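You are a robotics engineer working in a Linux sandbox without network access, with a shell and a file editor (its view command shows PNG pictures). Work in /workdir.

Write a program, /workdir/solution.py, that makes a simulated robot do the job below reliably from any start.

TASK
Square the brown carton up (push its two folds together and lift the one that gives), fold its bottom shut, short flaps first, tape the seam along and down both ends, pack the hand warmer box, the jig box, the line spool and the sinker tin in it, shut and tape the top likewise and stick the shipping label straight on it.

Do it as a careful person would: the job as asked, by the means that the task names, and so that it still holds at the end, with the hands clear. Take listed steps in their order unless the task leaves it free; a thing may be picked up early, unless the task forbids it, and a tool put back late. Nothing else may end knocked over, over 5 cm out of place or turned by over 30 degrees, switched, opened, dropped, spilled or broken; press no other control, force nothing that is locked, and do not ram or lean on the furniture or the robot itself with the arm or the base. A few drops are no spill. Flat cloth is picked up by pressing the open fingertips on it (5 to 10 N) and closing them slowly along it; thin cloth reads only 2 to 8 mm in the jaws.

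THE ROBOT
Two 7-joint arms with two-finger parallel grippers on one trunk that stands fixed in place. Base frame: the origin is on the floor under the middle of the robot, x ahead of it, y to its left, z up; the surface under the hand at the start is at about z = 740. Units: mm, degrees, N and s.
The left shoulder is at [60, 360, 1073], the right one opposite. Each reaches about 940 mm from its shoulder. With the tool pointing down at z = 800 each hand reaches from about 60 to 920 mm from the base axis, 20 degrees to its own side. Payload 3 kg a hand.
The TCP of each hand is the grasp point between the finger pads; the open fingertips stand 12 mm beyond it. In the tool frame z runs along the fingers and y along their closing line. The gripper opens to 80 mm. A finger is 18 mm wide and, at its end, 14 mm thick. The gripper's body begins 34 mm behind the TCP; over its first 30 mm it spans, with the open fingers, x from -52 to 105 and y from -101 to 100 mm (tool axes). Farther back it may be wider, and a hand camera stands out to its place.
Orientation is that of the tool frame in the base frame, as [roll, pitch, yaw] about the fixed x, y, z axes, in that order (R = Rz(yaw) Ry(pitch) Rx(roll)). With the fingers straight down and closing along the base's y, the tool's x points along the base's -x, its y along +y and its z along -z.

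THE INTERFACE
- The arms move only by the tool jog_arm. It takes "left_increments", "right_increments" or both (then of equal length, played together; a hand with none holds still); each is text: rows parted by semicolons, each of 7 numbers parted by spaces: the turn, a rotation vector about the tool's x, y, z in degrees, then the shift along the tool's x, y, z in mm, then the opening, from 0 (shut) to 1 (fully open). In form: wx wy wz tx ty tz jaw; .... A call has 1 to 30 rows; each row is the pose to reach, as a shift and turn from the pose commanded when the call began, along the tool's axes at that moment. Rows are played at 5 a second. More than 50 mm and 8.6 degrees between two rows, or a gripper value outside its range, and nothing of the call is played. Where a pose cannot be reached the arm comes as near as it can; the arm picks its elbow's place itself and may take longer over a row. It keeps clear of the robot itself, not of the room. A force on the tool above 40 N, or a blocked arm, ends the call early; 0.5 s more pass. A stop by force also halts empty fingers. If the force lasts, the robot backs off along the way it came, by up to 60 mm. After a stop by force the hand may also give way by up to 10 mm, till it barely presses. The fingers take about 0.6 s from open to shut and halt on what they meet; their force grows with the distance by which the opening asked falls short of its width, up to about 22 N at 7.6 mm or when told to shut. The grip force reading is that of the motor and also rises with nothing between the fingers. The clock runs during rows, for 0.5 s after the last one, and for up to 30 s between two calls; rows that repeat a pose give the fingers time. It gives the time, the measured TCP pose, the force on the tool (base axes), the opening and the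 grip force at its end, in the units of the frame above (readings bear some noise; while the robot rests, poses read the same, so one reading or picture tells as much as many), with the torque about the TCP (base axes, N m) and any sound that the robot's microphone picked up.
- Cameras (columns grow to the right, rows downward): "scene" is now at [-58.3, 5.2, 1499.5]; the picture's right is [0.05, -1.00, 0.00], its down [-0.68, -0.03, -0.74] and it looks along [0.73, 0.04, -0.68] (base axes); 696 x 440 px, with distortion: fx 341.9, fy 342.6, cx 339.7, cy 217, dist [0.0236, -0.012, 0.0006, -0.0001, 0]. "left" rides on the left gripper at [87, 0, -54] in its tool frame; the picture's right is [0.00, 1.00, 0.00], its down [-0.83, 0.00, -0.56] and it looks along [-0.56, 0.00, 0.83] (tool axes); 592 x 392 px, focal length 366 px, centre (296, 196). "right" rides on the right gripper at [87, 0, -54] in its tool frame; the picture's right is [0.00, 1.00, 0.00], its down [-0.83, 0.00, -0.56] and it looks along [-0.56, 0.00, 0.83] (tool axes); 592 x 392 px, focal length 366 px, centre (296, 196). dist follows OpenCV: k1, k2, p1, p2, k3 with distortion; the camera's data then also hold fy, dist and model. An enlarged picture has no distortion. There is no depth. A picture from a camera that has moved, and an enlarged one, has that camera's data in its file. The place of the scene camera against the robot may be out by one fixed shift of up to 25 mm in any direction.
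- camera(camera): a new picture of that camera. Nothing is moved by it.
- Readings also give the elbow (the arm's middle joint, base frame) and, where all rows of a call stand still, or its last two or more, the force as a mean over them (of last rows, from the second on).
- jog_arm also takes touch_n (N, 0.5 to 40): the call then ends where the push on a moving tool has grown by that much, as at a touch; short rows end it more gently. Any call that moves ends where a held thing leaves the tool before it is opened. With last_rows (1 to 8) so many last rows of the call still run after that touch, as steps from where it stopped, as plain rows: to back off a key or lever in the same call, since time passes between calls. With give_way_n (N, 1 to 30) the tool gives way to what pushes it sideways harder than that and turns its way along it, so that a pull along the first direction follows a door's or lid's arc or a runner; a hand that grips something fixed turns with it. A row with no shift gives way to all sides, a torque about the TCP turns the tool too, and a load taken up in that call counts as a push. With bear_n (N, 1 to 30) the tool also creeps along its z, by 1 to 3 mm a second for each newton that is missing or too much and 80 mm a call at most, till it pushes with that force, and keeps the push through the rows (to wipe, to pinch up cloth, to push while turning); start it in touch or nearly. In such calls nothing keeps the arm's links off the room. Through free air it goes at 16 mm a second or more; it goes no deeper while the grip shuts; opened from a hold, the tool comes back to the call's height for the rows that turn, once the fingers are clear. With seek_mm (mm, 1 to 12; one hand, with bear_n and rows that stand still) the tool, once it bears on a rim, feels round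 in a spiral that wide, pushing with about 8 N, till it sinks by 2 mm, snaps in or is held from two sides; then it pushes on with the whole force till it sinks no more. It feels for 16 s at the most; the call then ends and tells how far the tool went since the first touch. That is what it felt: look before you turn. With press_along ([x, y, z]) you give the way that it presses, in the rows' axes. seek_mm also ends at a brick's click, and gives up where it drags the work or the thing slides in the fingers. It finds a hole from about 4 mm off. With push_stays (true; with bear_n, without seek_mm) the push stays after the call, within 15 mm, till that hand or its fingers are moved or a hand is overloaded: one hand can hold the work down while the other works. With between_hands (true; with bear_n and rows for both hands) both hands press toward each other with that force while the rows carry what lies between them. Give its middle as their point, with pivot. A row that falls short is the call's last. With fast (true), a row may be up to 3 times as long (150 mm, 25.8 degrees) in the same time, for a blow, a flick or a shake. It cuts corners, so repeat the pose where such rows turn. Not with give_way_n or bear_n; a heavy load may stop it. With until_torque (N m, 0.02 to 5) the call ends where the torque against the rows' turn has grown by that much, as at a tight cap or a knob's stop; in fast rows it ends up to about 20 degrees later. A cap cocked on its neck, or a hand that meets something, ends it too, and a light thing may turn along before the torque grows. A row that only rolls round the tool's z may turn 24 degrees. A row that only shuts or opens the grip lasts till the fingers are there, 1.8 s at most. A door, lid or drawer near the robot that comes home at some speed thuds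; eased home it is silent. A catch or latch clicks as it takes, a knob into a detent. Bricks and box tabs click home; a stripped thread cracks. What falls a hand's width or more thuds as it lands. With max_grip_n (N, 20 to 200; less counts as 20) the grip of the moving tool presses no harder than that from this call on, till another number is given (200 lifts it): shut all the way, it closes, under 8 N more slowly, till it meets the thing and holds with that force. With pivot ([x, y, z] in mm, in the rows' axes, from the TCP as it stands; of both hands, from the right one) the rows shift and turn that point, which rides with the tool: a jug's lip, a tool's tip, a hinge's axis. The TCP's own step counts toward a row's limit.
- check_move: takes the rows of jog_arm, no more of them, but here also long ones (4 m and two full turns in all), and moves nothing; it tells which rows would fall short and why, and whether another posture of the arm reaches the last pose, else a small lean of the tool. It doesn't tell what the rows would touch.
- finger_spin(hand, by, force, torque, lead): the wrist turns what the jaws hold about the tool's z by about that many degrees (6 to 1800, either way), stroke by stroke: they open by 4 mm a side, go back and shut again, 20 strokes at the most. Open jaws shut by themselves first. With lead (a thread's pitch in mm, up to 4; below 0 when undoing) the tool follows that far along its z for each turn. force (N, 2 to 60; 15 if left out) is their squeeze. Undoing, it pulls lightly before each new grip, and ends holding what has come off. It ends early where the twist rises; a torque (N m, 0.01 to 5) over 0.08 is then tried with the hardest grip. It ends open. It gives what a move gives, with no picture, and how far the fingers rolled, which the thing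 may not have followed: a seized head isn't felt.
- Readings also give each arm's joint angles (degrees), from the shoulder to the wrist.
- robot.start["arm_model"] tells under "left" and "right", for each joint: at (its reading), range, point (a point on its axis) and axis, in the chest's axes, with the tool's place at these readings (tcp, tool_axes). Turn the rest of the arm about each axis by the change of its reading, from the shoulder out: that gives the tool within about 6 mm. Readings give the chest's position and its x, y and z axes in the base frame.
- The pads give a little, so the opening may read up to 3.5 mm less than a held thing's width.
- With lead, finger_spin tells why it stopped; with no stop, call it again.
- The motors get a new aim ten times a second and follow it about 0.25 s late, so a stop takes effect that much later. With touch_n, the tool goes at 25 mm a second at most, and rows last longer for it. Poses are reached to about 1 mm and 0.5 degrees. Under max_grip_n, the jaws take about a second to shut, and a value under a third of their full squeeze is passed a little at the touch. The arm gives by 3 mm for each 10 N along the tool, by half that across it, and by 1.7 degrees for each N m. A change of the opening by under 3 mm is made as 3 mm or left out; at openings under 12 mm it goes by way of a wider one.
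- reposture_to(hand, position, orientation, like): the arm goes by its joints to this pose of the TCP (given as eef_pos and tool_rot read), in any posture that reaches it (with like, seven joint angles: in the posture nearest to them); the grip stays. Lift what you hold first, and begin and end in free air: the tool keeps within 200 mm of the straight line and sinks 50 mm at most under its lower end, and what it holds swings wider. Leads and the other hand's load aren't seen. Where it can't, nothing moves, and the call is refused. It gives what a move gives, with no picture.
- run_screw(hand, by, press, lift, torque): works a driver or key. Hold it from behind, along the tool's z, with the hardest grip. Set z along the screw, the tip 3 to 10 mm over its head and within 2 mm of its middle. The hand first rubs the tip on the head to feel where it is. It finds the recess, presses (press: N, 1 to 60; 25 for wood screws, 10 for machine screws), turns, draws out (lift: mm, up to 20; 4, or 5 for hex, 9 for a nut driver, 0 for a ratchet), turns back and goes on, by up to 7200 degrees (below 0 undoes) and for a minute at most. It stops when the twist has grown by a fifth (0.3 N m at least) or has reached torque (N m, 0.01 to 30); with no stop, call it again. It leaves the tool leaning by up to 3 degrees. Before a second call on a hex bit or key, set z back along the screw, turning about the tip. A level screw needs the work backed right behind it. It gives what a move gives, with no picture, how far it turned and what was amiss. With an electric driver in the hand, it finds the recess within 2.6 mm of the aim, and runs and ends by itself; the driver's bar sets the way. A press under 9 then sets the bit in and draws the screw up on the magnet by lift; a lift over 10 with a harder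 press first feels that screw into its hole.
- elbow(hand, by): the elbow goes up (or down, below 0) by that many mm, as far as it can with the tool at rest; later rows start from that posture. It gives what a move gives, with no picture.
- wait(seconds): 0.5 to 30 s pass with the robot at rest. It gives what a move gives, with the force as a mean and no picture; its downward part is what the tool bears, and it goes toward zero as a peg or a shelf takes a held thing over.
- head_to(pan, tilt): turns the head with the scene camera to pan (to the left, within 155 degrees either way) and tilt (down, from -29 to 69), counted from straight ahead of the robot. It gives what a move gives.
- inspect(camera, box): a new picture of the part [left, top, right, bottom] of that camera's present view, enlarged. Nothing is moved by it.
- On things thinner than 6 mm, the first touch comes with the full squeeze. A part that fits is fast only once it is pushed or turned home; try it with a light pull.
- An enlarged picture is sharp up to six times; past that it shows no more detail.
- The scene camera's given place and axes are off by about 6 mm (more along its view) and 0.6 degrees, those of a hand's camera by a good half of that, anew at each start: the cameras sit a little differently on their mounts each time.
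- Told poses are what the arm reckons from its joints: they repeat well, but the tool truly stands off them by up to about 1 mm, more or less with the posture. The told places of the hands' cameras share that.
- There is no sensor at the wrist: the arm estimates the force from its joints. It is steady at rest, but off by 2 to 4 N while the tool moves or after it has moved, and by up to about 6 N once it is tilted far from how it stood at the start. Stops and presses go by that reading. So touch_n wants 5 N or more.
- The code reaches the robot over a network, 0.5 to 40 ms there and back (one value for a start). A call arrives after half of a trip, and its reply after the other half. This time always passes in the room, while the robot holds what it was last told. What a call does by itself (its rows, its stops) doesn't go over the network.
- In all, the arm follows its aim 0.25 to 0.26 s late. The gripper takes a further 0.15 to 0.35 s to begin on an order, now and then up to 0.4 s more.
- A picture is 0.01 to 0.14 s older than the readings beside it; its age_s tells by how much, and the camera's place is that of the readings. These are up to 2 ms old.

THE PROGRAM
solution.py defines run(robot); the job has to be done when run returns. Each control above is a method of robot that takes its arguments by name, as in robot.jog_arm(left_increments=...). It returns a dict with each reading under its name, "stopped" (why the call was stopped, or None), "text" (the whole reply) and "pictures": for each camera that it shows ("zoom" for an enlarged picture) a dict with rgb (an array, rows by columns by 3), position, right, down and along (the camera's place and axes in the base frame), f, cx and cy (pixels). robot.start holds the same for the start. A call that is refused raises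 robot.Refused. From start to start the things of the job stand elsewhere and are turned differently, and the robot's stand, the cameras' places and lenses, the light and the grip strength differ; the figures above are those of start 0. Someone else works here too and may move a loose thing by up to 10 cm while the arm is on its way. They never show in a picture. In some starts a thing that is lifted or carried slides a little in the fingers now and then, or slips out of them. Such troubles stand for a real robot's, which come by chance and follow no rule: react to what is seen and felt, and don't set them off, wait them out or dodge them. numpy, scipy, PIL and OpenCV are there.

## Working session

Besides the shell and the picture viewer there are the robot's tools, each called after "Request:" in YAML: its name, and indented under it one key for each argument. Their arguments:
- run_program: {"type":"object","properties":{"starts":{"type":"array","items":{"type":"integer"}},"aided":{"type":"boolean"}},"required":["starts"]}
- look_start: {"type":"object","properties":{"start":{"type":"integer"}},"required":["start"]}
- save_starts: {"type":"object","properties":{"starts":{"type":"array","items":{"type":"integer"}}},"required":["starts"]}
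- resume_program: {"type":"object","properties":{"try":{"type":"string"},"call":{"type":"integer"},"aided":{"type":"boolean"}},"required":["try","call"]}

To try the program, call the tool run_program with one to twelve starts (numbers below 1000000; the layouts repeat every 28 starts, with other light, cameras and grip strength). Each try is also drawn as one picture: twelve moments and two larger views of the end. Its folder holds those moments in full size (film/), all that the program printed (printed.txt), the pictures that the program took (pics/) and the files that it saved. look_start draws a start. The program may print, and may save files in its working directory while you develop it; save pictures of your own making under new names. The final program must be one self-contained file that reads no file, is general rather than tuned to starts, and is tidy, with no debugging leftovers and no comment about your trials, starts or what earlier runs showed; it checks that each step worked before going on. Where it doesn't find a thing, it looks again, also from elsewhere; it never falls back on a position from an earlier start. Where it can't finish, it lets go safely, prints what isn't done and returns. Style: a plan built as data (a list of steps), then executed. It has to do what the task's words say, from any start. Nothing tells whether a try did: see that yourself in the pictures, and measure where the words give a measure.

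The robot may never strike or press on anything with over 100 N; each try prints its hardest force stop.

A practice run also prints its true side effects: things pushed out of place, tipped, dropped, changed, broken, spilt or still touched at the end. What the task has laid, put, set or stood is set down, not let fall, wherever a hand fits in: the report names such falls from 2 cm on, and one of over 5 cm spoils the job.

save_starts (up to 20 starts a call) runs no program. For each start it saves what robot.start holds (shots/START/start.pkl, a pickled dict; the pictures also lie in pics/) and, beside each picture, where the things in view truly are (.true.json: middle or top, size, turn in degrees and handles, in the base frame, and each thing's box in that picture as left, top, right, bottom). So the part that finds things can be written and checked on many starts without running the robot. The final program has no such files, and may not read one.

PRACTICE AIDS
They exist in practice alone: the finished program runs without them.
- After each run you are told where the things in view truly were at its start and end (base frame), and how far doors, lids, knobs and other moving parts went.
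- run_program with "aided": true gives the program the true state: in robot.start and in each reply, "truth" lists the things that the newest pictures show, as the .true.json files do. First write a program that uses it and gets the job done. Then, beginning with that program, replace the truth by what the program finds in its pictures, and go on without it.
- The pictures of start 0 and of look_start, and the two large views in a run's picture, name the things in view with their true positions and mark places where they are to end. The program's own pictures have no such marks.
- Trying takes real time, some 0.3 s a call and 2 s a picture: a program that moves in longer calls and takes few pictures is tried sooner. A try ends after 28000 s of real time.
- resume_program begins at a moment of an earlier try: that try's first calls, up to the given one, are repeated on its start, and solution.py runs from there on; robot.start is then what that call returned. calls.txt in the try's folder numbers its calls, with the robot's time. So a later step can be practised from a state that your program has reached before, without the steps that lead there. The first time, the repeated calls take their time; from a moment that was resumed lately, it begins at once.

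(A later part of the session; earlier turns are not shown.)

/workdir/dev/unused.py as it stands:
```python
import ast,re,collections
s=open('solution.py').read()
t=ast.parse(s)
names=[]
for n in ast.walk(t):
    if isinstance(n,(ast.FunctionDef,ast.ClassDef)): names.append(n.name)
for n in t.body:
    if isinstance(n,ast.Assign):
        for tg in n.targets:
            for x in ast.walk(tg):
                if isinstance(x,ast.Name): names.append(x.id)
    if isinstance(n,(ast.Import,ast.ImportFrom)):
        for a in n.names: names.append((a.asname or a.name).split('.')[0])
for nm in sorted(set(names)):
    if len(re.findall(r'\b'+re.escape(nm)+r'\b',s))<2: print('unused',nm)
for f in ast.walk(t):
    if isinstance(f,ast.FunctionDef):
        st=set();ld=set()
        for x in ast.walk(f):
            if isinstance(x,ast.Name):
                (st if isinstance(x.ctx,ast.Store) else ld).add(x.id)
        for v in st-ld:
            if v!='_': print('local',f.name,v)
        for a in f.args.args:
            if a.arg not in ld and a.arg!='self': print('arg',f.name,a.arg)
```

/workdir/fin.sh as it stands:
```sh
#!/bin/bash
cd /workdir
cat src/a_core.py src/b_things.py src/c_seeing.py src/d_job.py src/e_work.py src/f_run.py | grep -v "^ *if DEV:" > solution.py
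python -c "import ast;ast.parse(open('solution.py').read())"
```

Request:
run_program:
  starts: [154,157,161,162]

```text
start 154: the program ran to its end; ended at 1263 s after 763 calls; force stops 0; side effects: hand warmer box was let fall 2 cm into its place; line spool was let fall 3 cm into its place; sinker tin was let fall 3 cm into its place; picture: runs/119_start154/film.png
truly, at the start (base frame, mm): brown carton middle [698.0, -166.0, 742.0], turned -85.0 degrees; hand warmer box middle [609.0, 2.0, 757.0], turned 73.0 degrees; brown carton inside top [654.0, -171.0, 818.0], turned -85.0 degrees; jig box middle [492.0, 48.0, 753.0], turned -170.0 degrees; line spool middle [489.0, 226.0, 752.0], turned -120.0 degrees; sinker tin middle [618.0, 207.0, 754.0], turned 88.0 degrees; shipping label middle [720.0, 108.0, 815.0], turned -112.0 degrees; brown carton back bottom flap middle [624.0, -324.0, 751.0], turned to 0.0 degrees (shut 90.0, open 0.0); label feeder middle [744.0, 98.0, 777.0], turned -112.0 degrees; blue tape gun middle [636.0, -487.0, 769.0], turned -8.0 degrees; brown carton back wall middle [712.0, -316.0, 751.0], turned to 178.0 degrees (shut 90.0, open 0.0); brown carton front bottom flap middle [610.0, -175.0, 742.0], turned to 0.0 degrees (shut 90.0, open 0.0); brown carton left bottom flap middle [611.0, -149.0, 748.0], turned to 0.0 degrees (shut 90.0, open 0.0); brown carton left wall middle [696.0, -141.0, 748.0], turned to 2.0 degrees (shut 90.0, open 0.0); brown carton back top flap middle [801.0, -307.0, 751.0], turned to 0.0 degrees (shut 90.0, open 0.0); brown carton front top flap middle [787.0, -158.0, 742.0], turned to 0.0 degrees (shut 90.0, open 0.0)
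truly, at the end (base frame, mm): brown carton middle [658.0, -23.0, 792.0], turned -63.0 degrees; hand warmer box middle [577.0, 3.0, 764.0], turned -135.0 degrees; shipping label middle [617.0, -40.0, 845.0], turned -153.0 degrees; blue tape gun middle [638.0, -487.0, 769.0], turned -8.0 degrees; brown carton right wall middle [637.0, -149.0, 792.0], turned to 89.7 degrees (shut 90.0, open 0.0); brown carton right top flap middle [619.0, -115.0, 839.0], turned to 90.0 degrees (shut 90.0, open 0.0); leaflet middle [974.0, -391.0, 873.0], turned -90.0 degrees; brown carton back top flap middle [556.0, -76.0, 843.0], turned to 90.1 degrees (shut 90.0, open 0.0); brown carton back wall middle [522.0, -94.0, 792.0], turned to 90.3 degrees (shut 90.0, open 0.0)
truly, parts that move: brown carton back bottom flap turns from 90 (shut) to 0 (open) degrees: 0 at the start, -2.9 to 90.3 on the way, 90 at the end; brown carton back wall turns from 90 (shut) to 0 (open) degrees: 178 at the start, 45 to 178 on the way, 90.3 at the end; brown carton front bottom flap turns from 90 (shut) to 0 (open) degrees: 0 at the start, 0 to 90.3 on the way, 90 at the end; brown carton left bottom flap turns from 90 (shut) to 0 (open) degrees: 0 at the start, 0 to 142.3 on the way, 89.7 at the end; brown carton left wall turns from 90 (shut) to 0 (open) degrees: 2 at the start, 2 to 135.1 on the way, 89.7 at the end; brown carton back top flap turns from 90 (shut) to 0 (open) degrees: 0 at the start, -86.3 to 90.3 on the way, 90.1 at the end; brown carton front top flap turns from 90 (shut) to 0 (open) degrees: 0 at the start, -86.4 to 90.3 on the way, 90.3 at the end; brown carton left top flap turns from 90 (shut) to 0 (open) degrees: 0 at the start, -80.4 to 138.6 on the way, 90 at the end
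cast 1
0@0; 1@31 [590. -60.] 118; 2@31; 3@153; 4@174; 5@194; tape the bottom: stopped in row 4 (right hand): the held thing left the tool; the commanded pose is now the measured one
   at #218
rests 0 60484/0.95/0.00 40757/0.86/0.04 48551/0.86/0.03 37500/0.70/0.08 drift 1 1.8 -1.4 -0.5 -0.0 -0.8 -0.4 -0.2 -8.4 -0.2 cccoff -2/48 -4/48 6@207 snap; 7@308; 8@334; 9@355; 10@372; 11@386; 12@419; 13@448; 14@478; 15@510; 16@531; tape the top: stopped (right hand): the held thing left the tool; the commanded pose is now the measured one
   at #560
rests 0 53613/0.88/0.00 30726/0.75/0.08 41385/0.82/0.04 29665/0.70/0.13 drift 1 1.1 -1.2 -0.0 0.3 -1.4 -0.0 0.1 -7.9 -0.4 ccctape the top: stopped (right hand): the held thing left the tool; the commanded pose is now the measured one
   at #638
rests 1 4181/0.56/0.28 43397/0.78/0.00 20243/0.59/0.16 17372/0.66/0.13 off -2/48 -2/48 off -2/48 -2/48 17@544 snap; label [9.1 0.3 0.1 7.9] 0.7 0.08 stuck (array([-0.4,  4.1]), np.float64(0.1)) 18@672; topple [38. 30.]
rests 0 64363/0.96/0.00 25740/0.72/0.15 50085/0.90/0.02 46346/0.80/0.06 19@720;

start 157: the program ran to its end; ended at 1244 s after 758 calls; force stops 0; side effects: hand warmer box was let fall 2 cm into its place; jig box was let fall 3 cm into its place; picture: runs/119_start157/film.png
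truly, at the start (base frame, mm): brown carton middle [650.0, -275.0, 742.0], turned -90.0 degrees; hand warmer box middle [680.0, 5.0, 757.0], turned -10.0 degrees; brown carton inside top [605.0, -275.0, 818.0], turned -90.0 degrees; jig box middle [527.0, -56.0, 753.0], turned -78.0 degrees; line spool middle [608.0, -93.0, 752.0], turned 11.0 degrees; sinker tin middle [553.0, 138.0, 754.0], turned -57.0 degrees; shipping label middle [824.0, -81.0, 815.0], turned -104.0 degrees; brown carton left bottom flap middle [565.0, -250.0, 748.0], turned to 0.0 degrees (shut 90.0, open 0.0); brown carton front bottom flap middle [561.0, -275.0, 742.0], turned to 0.0 degrees (shut 90.0, open 0.0); brown carton back bottom flap middle [561.0, -425.0, 751.0], turned to 0.0 degrees (shut 90.0, open 0.0); label feeder middle [849.0, -87.0, 777.0], turned -104.0 degrees; brown carton left wall middle [650.0, -250.0, 748.0], turned to 2.0 degrees (shut 90.0, open 0.0); brown carton back wall middle [650.0, -425.0, 751.0], turned to 178.0 degrees (shut 90.0, open 0.0); brown carton left top flap middle [735.0, -250.0, 748.0], turned to 0.0 degrees (shut 90.0, open 0.0); brown carton front top flap middle [739.0, -275.0, 742.0], turned to 0.0 degrees (shut 90.0, open 0.0); brown carton back top flap middle [739.0, -425.0, 751.0], turned to 0.0 degrees (shut 90.0, open 0.0)
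truly, at the end (base frame, mm): brown carton middle [639.0, -200.0, 792.0], turned -91.0 degrees; shipping label middle [591.0, -200.0, 845.0], turned 179.0 degrees; brown carton right top flap middle [562.0, -264.0, 839.0], turned to 89.9 degrees (shut 90.0, open 0.0); brown carton back top flap middle [524.0, -200.0, 843.0], turned to 90.0 degrees (shut 90.0, open 0.0); brown carton right wall middle [561.0, -302.0, 792.0], turned to 89.6 degrees (shut 90.0, open 0.0)
truly, parts that move: brown carton left bottom flap turns from 90 (shut) to 0 (open) degrees: 0 at the start, 0 to 142.1 on the way, 89.7 at the end; brown carton front bottom flap turns from 90 (shut) to 0 (open) degrees: 0 at the start, 0 to 90.3 on the way, 90 at the end; brown carton back bottom flap turns from 90 (shut) to 0 (open) degrees: 0 at the start, -3 to 90.3 on the way, 90 at the end; brown carton left wall turns from 90 (shut) to 0 (open) degrees: 2 at the start, 2 to 135.1 on the way, 89.6 at the end; brown carton back wall turns from 90 (shut) to 0 (open) degrees: 178 at the start, 45 to 178 on the way, 90.4 at the end; brown carton left top flap turns from 90 (shut) to 0 (open) degrees: 0 at the start, -80.5 to 137.8 on the way, 89.9 at the end; brown carton front top flap turns from 90 (shut) to 0 (open) degrees: 0 at the start, -84.4 to 90.3 on the way, 90.2 at the end; brown carton back top flap turns from 90 (shut) to 0 (open) degrees: 0 at the start, -87.6 to 90.3 on the way, 90 at the end
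cast 0
0@0; 1@32 [590. -60.] 118; 2@32; 3@142; 4@163; 5@183; drift 1 0.8 1.4 -0.1 0.2 -1.1 -0.4 -0.1 -6.8 -0.0 ccccoff 2/48 0/48 6@196 snap; 7@274; 8@301; 9@322; 10@339; 11@353; pack the jig box: stopped in row 1 (left hand): the held thing left the tool; the commanded pose is now the measured one
   at #398
rests 0 14551/0.56/0.00 7816/0.57/0.10 2113/0.40/0.21 12@386; 13@447; 14@480; 15@513; 16@531; tape the top: stopped (right hand): the held thing left the tool; the commanded pose is now the measured one
   at #563
rests 0 49878/0.91/0.00 28586/0.81/0.06 38267/0.93/0.02 32798/0.78/0.10 drift 1 0.2 0.2 -0.1 0.2 -1.1 -0.4 0.0 -6.0 -0.3 cccoff 0/47 0/48 17@544 snap; label [ 8.7 -2.9 -0.8  6.2] 0.73 0.0 stuck (array([-1.4, -0.3]), np.float64(-0.4)) 18@690; 19@757;

start 161: the program ran to its end; ended at 1078 s after 613 calls; force stops 0; side effects: hand warmer box was let fall 2 cm into its place; jig box was let fall 2 cm into its place; sinker tin was let fall 3 cm into its place; picture: runs/119_start161/film.png
truly, at the start (base frame, mm): brown carton middle [700.0, -125.0, 742.0], turned -90.0 degrees; hand warmer box middle [655.0, 124.0, 757.0], turned 45.0 degrees; brown carton inside top [655.0, -125.0, 818.0], turned -90.0 degrees; jig box middle [666.0, 28.0, 753.0], turned 3.0 degrees; line spool middle [575.0, 276.0, 752.0], turned 67.0 degrees; sinker tin middle [688.0, 278.0, 754.0], turned -10.0 degrees; shipping label middle [795.0, 92.0, 815.0], turned -100.0 degrees; brown carton back bottom flap middle [611.0, -275.0, 751.0], turned to 0.0 degrees (shut 90.0, open 0.0); brown carton back wall middle [700.0, -275.0, 751.0], turned to 178.0 degrees (shut 90.0, open 0.0); brown carton front bottom flap middle [611.0, -125.0, 742.0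], turned to 0.0 degrees (shut 90.0, open 0.0); brown carton back top flap middle [789.0, -275.0, 751.0], turned to 0.0 degrees (shut 90.0, open 0.0); brown carton left bottom flap middle [615.0, -100.0, 748.0], turned to 0.0 degrees (shut 90.0, open 0.0); brown carton left wall middle [700.0, -100.0, 748.0], turned to 2.0 degrees (shut 90.0, open 0.0); blue tape gun middle [728.0, -493.0, 769.0], turned 20.0 degrees; brown carton front top flap middle [789.0, -125.0, 742.0], turned to 0.0 degrees (shut 90.0, open 0.0); brown carton left top flap middle [785.0, -100.0, 748.0], turned to 0.0 degrees (shut 90.0, open 0.0)
truly, at the end (base frame, mm): brown carton middle [704.0, -19.0, 792.0], turned -62.0 degrees; shipping label middle [660.0, -39.0, 845.0], turned -152.0 degrees
truly, parts that move: brown carton back bottom flap turns from 90 (shut) to 0 (open) degrees: 0 at the start, -3 to 90.3 on the way, 90 at the end; brown carton back wall turns from 90 (shut) to 0 (open) degrees: 178 at the start, 45 to 178 on the way, 90.4 at the end; brown carton front bottom flap turns from 90 (shut) to 0 (open) degrees: 0 at the start, 0 to 90.3 on the way, 90 at the end; brown carton back top flap turns from 90 (shut) to 0 (open) degrees: 0 at the start, -87.5 to 90.3 on the way, 90.1 at the end; brown carton left bottom flap turns from 90 (shut) to 0 (open) degrees: 0 at the start, 0 to 141.8 on the way, 89.7 at the end; brown carton left wall turns from 90 (shut) to 0 (open) degrees: 2 at the start, 2 to 135.1 on the way, 89.6 at the end; brown carton front top flap turns from 90 (shut) to 0 (open) degrees: 0 at the start, -84.9 to 90.3 on the way, 90.3 at the end; brown carton left top flap turns from 90 (shut) to 0 (open) degrees: 0 at the start, -80.3 to 138.6 on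 the way, 89.9 at the end
cast 0
0@0; 1@31 [630. -60.] 120; 2@31; 3@127; 4@148; 5@168; drift 1 1.6 -1.5 -0.1 -0.1 -0.4 -0.4 0.0 -7.6 -0.5 ccccoff 1/47 -0/48 6@181 snap; 7@257; 8@284; 9@305; 10@323; 11@338; 12@370; 13@398; 14@428; 15@459; 16@476; drift 0 1.3 -0.9 -0.3 0.2 -0.5 -0.2 -0.3 -6.8 0.0 cccoff 0/47 0/47 17@489 snap; label [ 9.2 -0.8 -0.5  5.9] 0.75 0.01 stuck (array([-3.5,  2.6]), np.float64(-0.4)) 18@564; 19@612;

start 162: the program ran to its end; ended at 1173 s after 687 calls; force stops 0; side effects: sinker tin was let fall 3 cm into its place; picture: runs/119_start162/film.png
truly, at the start (base frame, mm): hand warmer box middle [690.0, 24.0, 757.0], turned -68.0 degrees; brown carton inside top [655.0, -225.0, 818.0], turned -90.0 degrees; jig box middle [582.0, 1.0, 753.0], turned -64.0 degrees; line spool middle [627.0, 182.0, 752.0], turned 156.0 degrees; sinker tin middle [737.0, 165.0, 754.0], turned -68.0 degrees; shipping label middle [856.0, -12.0, 815.0], turned -75.0 degrees; brown carton back bottom flap middle [611.0, -375.0, 751.0], turned to 0.0 degrees (shut 90.0, open 0.0); brown carton front bottom flap middle [611.0, -225.0, 742.0], turned to 0.0 degrees (shut 90.0, open 0.0); brown carton left bottom flap middle [615.0, -200.0, 748.0], turned to 0.0 degrees (shut 90.0, open 0.0); brown carton back wall middle [700.0, -375.0, 751.0], turned to 178.0 degrees (shut 90.0, open 0.0); brown carton left wall middle [700.0, -200.0, 748.0], turned to 2.0 degrees (shut 90.0, open 0.0); brown carton back top flap middle [789.0, -375.0, 751.0], turned to 0.0 degrees (shut 90.0, open 0.0); brown carton left top flap middle [785.0, -200.0, 748.0], turned to 0.0 degrees (shut 90.0, open 0.0); brown carton front top flap middle [789.0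, -225.0, 742.0], turned to 0.0 degrees (shut 90.0, open 0.0); label feeder middle [881.0, -5.0, 777.0], turned -75.0 degrees
truly, at the end (base frame, mm): brown carton middle [718.0, 115.0, 792.0], turned -111.0 degrees; shipping label middle [678.0, 135.0, 845.0], turned 160.0 degrees; brown carton back top flap middle [610.0, 154.0, 843.0], turned to 90.0 degrees (shut 90.0, open 0.0)
truly, parts that move: brown carton back bottom flap turns from 90 (shut) to 0 (open) degrees: 0 at the start, -3 to 90.3 on the way, 90 at the end; brown carton front bottom flap turns from 90 (shut) to 0 (open) degrees: 0 at the start, 0 to 90.3 on the way, 90 at the end; brown carton left bottom flap turns from 90 (shut) to 0 (open) degrees: 0 at the start, 0 to 144.8 on the way, 89.7 at the end; brown carton back wall turns from 90 (shut) to 0 (open) degrees: 178 at the start, 45 to 178 on the way, 90.8 at the end; brown carton left wall turns from 90 (shut) to 0 (open) degrees: 2 at the start, 2 to 135.1 on the way, 89.2 at the end; brown carton back top flap turns from 90 (shut) to 0 (open) degrees: 0 at the start, -87.3 to 90.3 on the way, 90 at the end; brown carton left top flap turns from 90 (shut) to 0 (open) degrees: 0 at the start, -80.3 to 138.6 on the way, 89.9 at the end; brown carton front top flap turns from 90 (shut) to 0 (open) degrees: 0 at the start, -84 to 90.3 on the way, 90.2 at the end
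cast 0
0@0; 1@31 [630. -60.] 120; 2@31; 3@140; 4@161; 5@181; drift 0 -0.8 -2.2 -0.3 -0.0 -0.3 -0.3 -0.2 -7.0 -0.1 ccccoff -2/48 -4/48 6@194 snap; 7@271; 8@298; 9@319; 10@337; 11@353; 12@385; 13@427; 14@458; 15@489; 16@506; drift 1 -0.9 -1.6 -0.8 -0.2 -0.6 -0.3 0.0 -7.0 0.1 cccoff -1/47 -2/47 17@521 snap snap, rip; label [10.3 -0.3  0.3  6.8] 0.82 0.01 stuck (array([3.4, 3.4]), np.float64(0.5)) 18@597; 19@686;
```

```bash
cd /workdir && grep -n "heard" runs/119_start162/log.txt | cut -c1-260; sed -n '/    def tape(/,/    def is_inside/p' src/e_work.py | head -120; grep -l "rip" runs/*/printed.txt | wc -l; grep -h "heard.*rip" runs/*/log.txt | sed 's/.*heard/heard/' | sort | uniq -c
```

```text
242:223 t390 jog r7 q-63,54,83,120,-119,22,62 | L 600,2,933 F-2,2,19 g48 R 688,-168,1064 F0,-6,-4 g22 | heard: rip
243:224 t392 jog r8 q-65,50,86,120,-110,21,57 | L 600,2,933 F-2,2,19 g48 R 687,-165,1101 F0,-7,-3 g22 | heard: rip
244:225 t395 jog r11 q-66,48,89,120,-106,21,56 | L 600,2,933 F-2,2,19 g48 R 677,-149,1120 F0,-2,-5 g22 | heard: rip
246:227 t397 jog r2 q-65,48,89,121,-107,22,58 | L 600,2,933 F-1,1,18 g48 R 671,-139,1120 F0,-3,5 g22 | heard: rip
247:228 t399 jog r8 q-66,67,84,118,-82,13,41 | L 600,1,933 F-1,2,18 g48 R 705,-198,1084 F0,-3,6 g22 | heard: rip
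248:229 t400 jog r2 q-66,67,84,119,-86,12,45 | L 600,1,933 F-1,2,19 g48 R 699,-188,1083 F1,-4,6 g22 | heard: rip
253:234 t409 jog r7 q-62,61,83,120,-98,10,63 | L 653,39,934 F-0,0,21 g0 R 671,-140,1084 F1,-5,6 g22 | heard: rip
254:235 t412 jog r9 q-58,62,86,122,-112,16,81 | L 653,39,934 F-0,-0,21 g0 R 634,-78,1083 F1,-4,5 g22 | heard: rip, rip
255:236 t418 jog r30 q12,38,60,114,-121,86,57 | L 653,39,935 F1,-3,21 g0 R 486,174,1014 F-3,-0,-5 g23 | heard: rip
256:237 t419 jog r1 q13,39,59,114,-121,86,58 | L 653,39,935 F0,-1,22 g0 R 487,174,1008 F-5,1,-4 g23 | heard: rip
257:238 t421 jog r7 q14,42,57,114,-124,88,60 | L 653,38,935 F1,-1,21 g0 R 487,174,978 F-5,-0,-3 g23 | heard: rip
261:242 t426 jog r2 q-11,33,72,121,-117,65,73 | L 653,38,935 F1,-1,21 g0 R 519,122,1034 F-4,-1,-2 g22 | heard: snap
615:551 t934 jog r7 q-59,64,78,118,-132,25,66 | L 607,2,859 F-1,1,16 g48 R 695,-167,991 F1,-7,-3 g22 | heard: rip
616:552 t936 jog r8 q-61,60,81,119,-126,24,63 | L 607,2,859 F-1,2,16 g48 R 693,-164,1028 F1,-6,-5 g22 | heard: rip
617:553 t939 jog r11 q-61,58,83,120,-122,25,64 | L 607,2,859 F-1,1,16 g48 R 684,-149,1047 F1,-2,-4 g22 | heard: rip
619:555 t941 jog r2 q-60,58,84,121,-124,26,66 | L 607,2,859 F-1,1,16 g48 R 677,-138,1046 F1,-3,2 g22 | heard: rip
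620:556 t943 jog r8 q-62,71,75,115,-94,7,47 | L 607,2,858 F-2,2,17 g48 R 712,-198,1010 F0,-2,6 g22 | heard: rip
621:557 t944 jog r2 q-61,70,75,115,-98,7,52 | L 607,2,858 F-0,0,15 g48 R 707,-187,1010 F2,-3,7 g22 | heard: rip
626:562 t954 jog r7 q-60,73,78,117,-114,13,68 | L 658,39,860 F-3,0,21 g0 R 678,-140,1009 F0,-4,4 g22 | heard: rip, rip
627:563 t956 jog r9 q-56,76,82,121,-126,22,80 | L 658,39,860 F-2,0,21 g0 R 642,-77,1009 F1,-4,5 g22 | heard: rip
628:564 t963 jog r30 q12,51,60,114,-131,92,59 | L 658,39,860 F-1,-2,20 g0 R 493,174,940 F-4,-1,-4 g22 | heard: rip
629:565 t964 jog r1 q12,52,59,114,-132,92,60 | L 658,39,860 F-1,-1,21 g0 R 493,174,934 F-5,0,-4 g22 | heard: rip
630:566 t966 jog r7 q15,54,56,112,-133,93,62 | L 658,39,860 F-0,-1,21 g0 R 493,174,903 F-4,-0,-3 g22 | heard: rip
631:567 t968 jog r8 q0,50,65,118,-131,82,70 | L 659,39,860 F-1,-0,22 g0 R 512,145,939 F-4,-1,-4 g22 | heard: snap, rip
633:569 t970 jog r2 q-6,49,69,120,-130,77,73 | L 659,39,860 F-1,-0,22 g0 R 522,129,954 F-3,-1,-5 g22 | heard: snap
    def tape(self):
        if self.form.long < 80 or self.bare_places():
            self.centre(taping_script, gun_load(GUN_GRASP))
            self.make_room(sweep(taping_script(self.carton)))
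            self.take(GUN)
            self.roll_tape()
            self.mover.park("left")
            self.put_down(GUN)
        bare = self.bare_places()
        if bare or self.form.long < 80:
            raise Trouble("there is no tape on " + ", ".join(bare or ["the flaps"]))

    def return_gun(self):
        self.glance()
        if not self.gun_at_home:
            self.take(GUN)
            self.put(GUN, self.gun_home)

    def is_inside(self, name):
36
   1929 heard: rip
      4 heard: rip / hardest press of base, trunk or arm so far: 32 N
      1 heard: rip / stopped in row 6 (right hand): the force on the tool changed by as much as was asked; the commanded pose now lies on the row's line, as far along as the tool got
    283 heard: rip, rip
      3 heard: rip, rip / hardest press of base, trunk or arm so far: 32 N
      3 heard: rip, rip, rip
      2 heard: rip, rip, rip, rip
      1 heard: rip, rip, snap, rip
      2 heard: rip, snap
     94 heard: rip, snap, rip
      1 heard: rip, snap, rip / hardest press of base, trunk or arm so far: 32 N
     13 heard: snap, rip
      2 heard: snap, rip, rip
      8 heard: snap, rip, snap
```

```bash
cd /workdir && cat dev/ends.py; python dev/ends.py 119 0 4; ./fin.sh; awk 'length>120' solution.py; python dev/unused.py; grep -c DEV solution.py; cp solution.py dev/final_v8.py
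```

```text
import sys,glob,json,os,re
import numpy as np
from PIL import Image,ImageEnhance,ImageDraw
# ends.py run [first last]: the last three zooms (scene, left, right) on the carton of each try
ds=sorted(glob.glob('/workdir/runs/%s_*'%sys.argv[1]),key=lambda d:int(d.split('start')[-1]))
if len(sys.argv)>2: ds=ds[int(sys.argv[2]):int(sys.argv[3])]
S=300
W=Image.new('RGB',(S*len(ds),S*3))
for c,d in enumerate(ds):
    fs=sorted(glob.glob(d+'/pics/*zoom.png'),key=lambda f:int(f.split('/')[-1].split('_')[0]))
    got={}
    for f in fs[::-1]:
        j=json.load(open(f[:-4]+'.json')); p=j['position']; cam=0 if abs(p[1])<100 and p[0]<100 else 1 if p[1]>0 else 2
        if cam==0 and 0 not in got and len(got)==0: continue
        if cam not in got: got[cam]=f
        if len(got)==3: break
    for r,f in got.items():
        i=Image.open(f).convert('RGB'); w,h=i.size; s=int(h*.3)
        i=ImageEnhance.Brightness(i.crop((w//2-s,h//2-s,w//2+s,h//2+s)).resize((S,S),Image.LANCZOS)).enhance(1.25)
        ImageDraw.Draw(i).text((2,2),d.split('_')[-1]+' '+os.path.basename(f)[:3],fill='yellow')
        W.paste(i,(S*c,S*r))
W.save('/workdir/pics/m.png')
unused run
0
```

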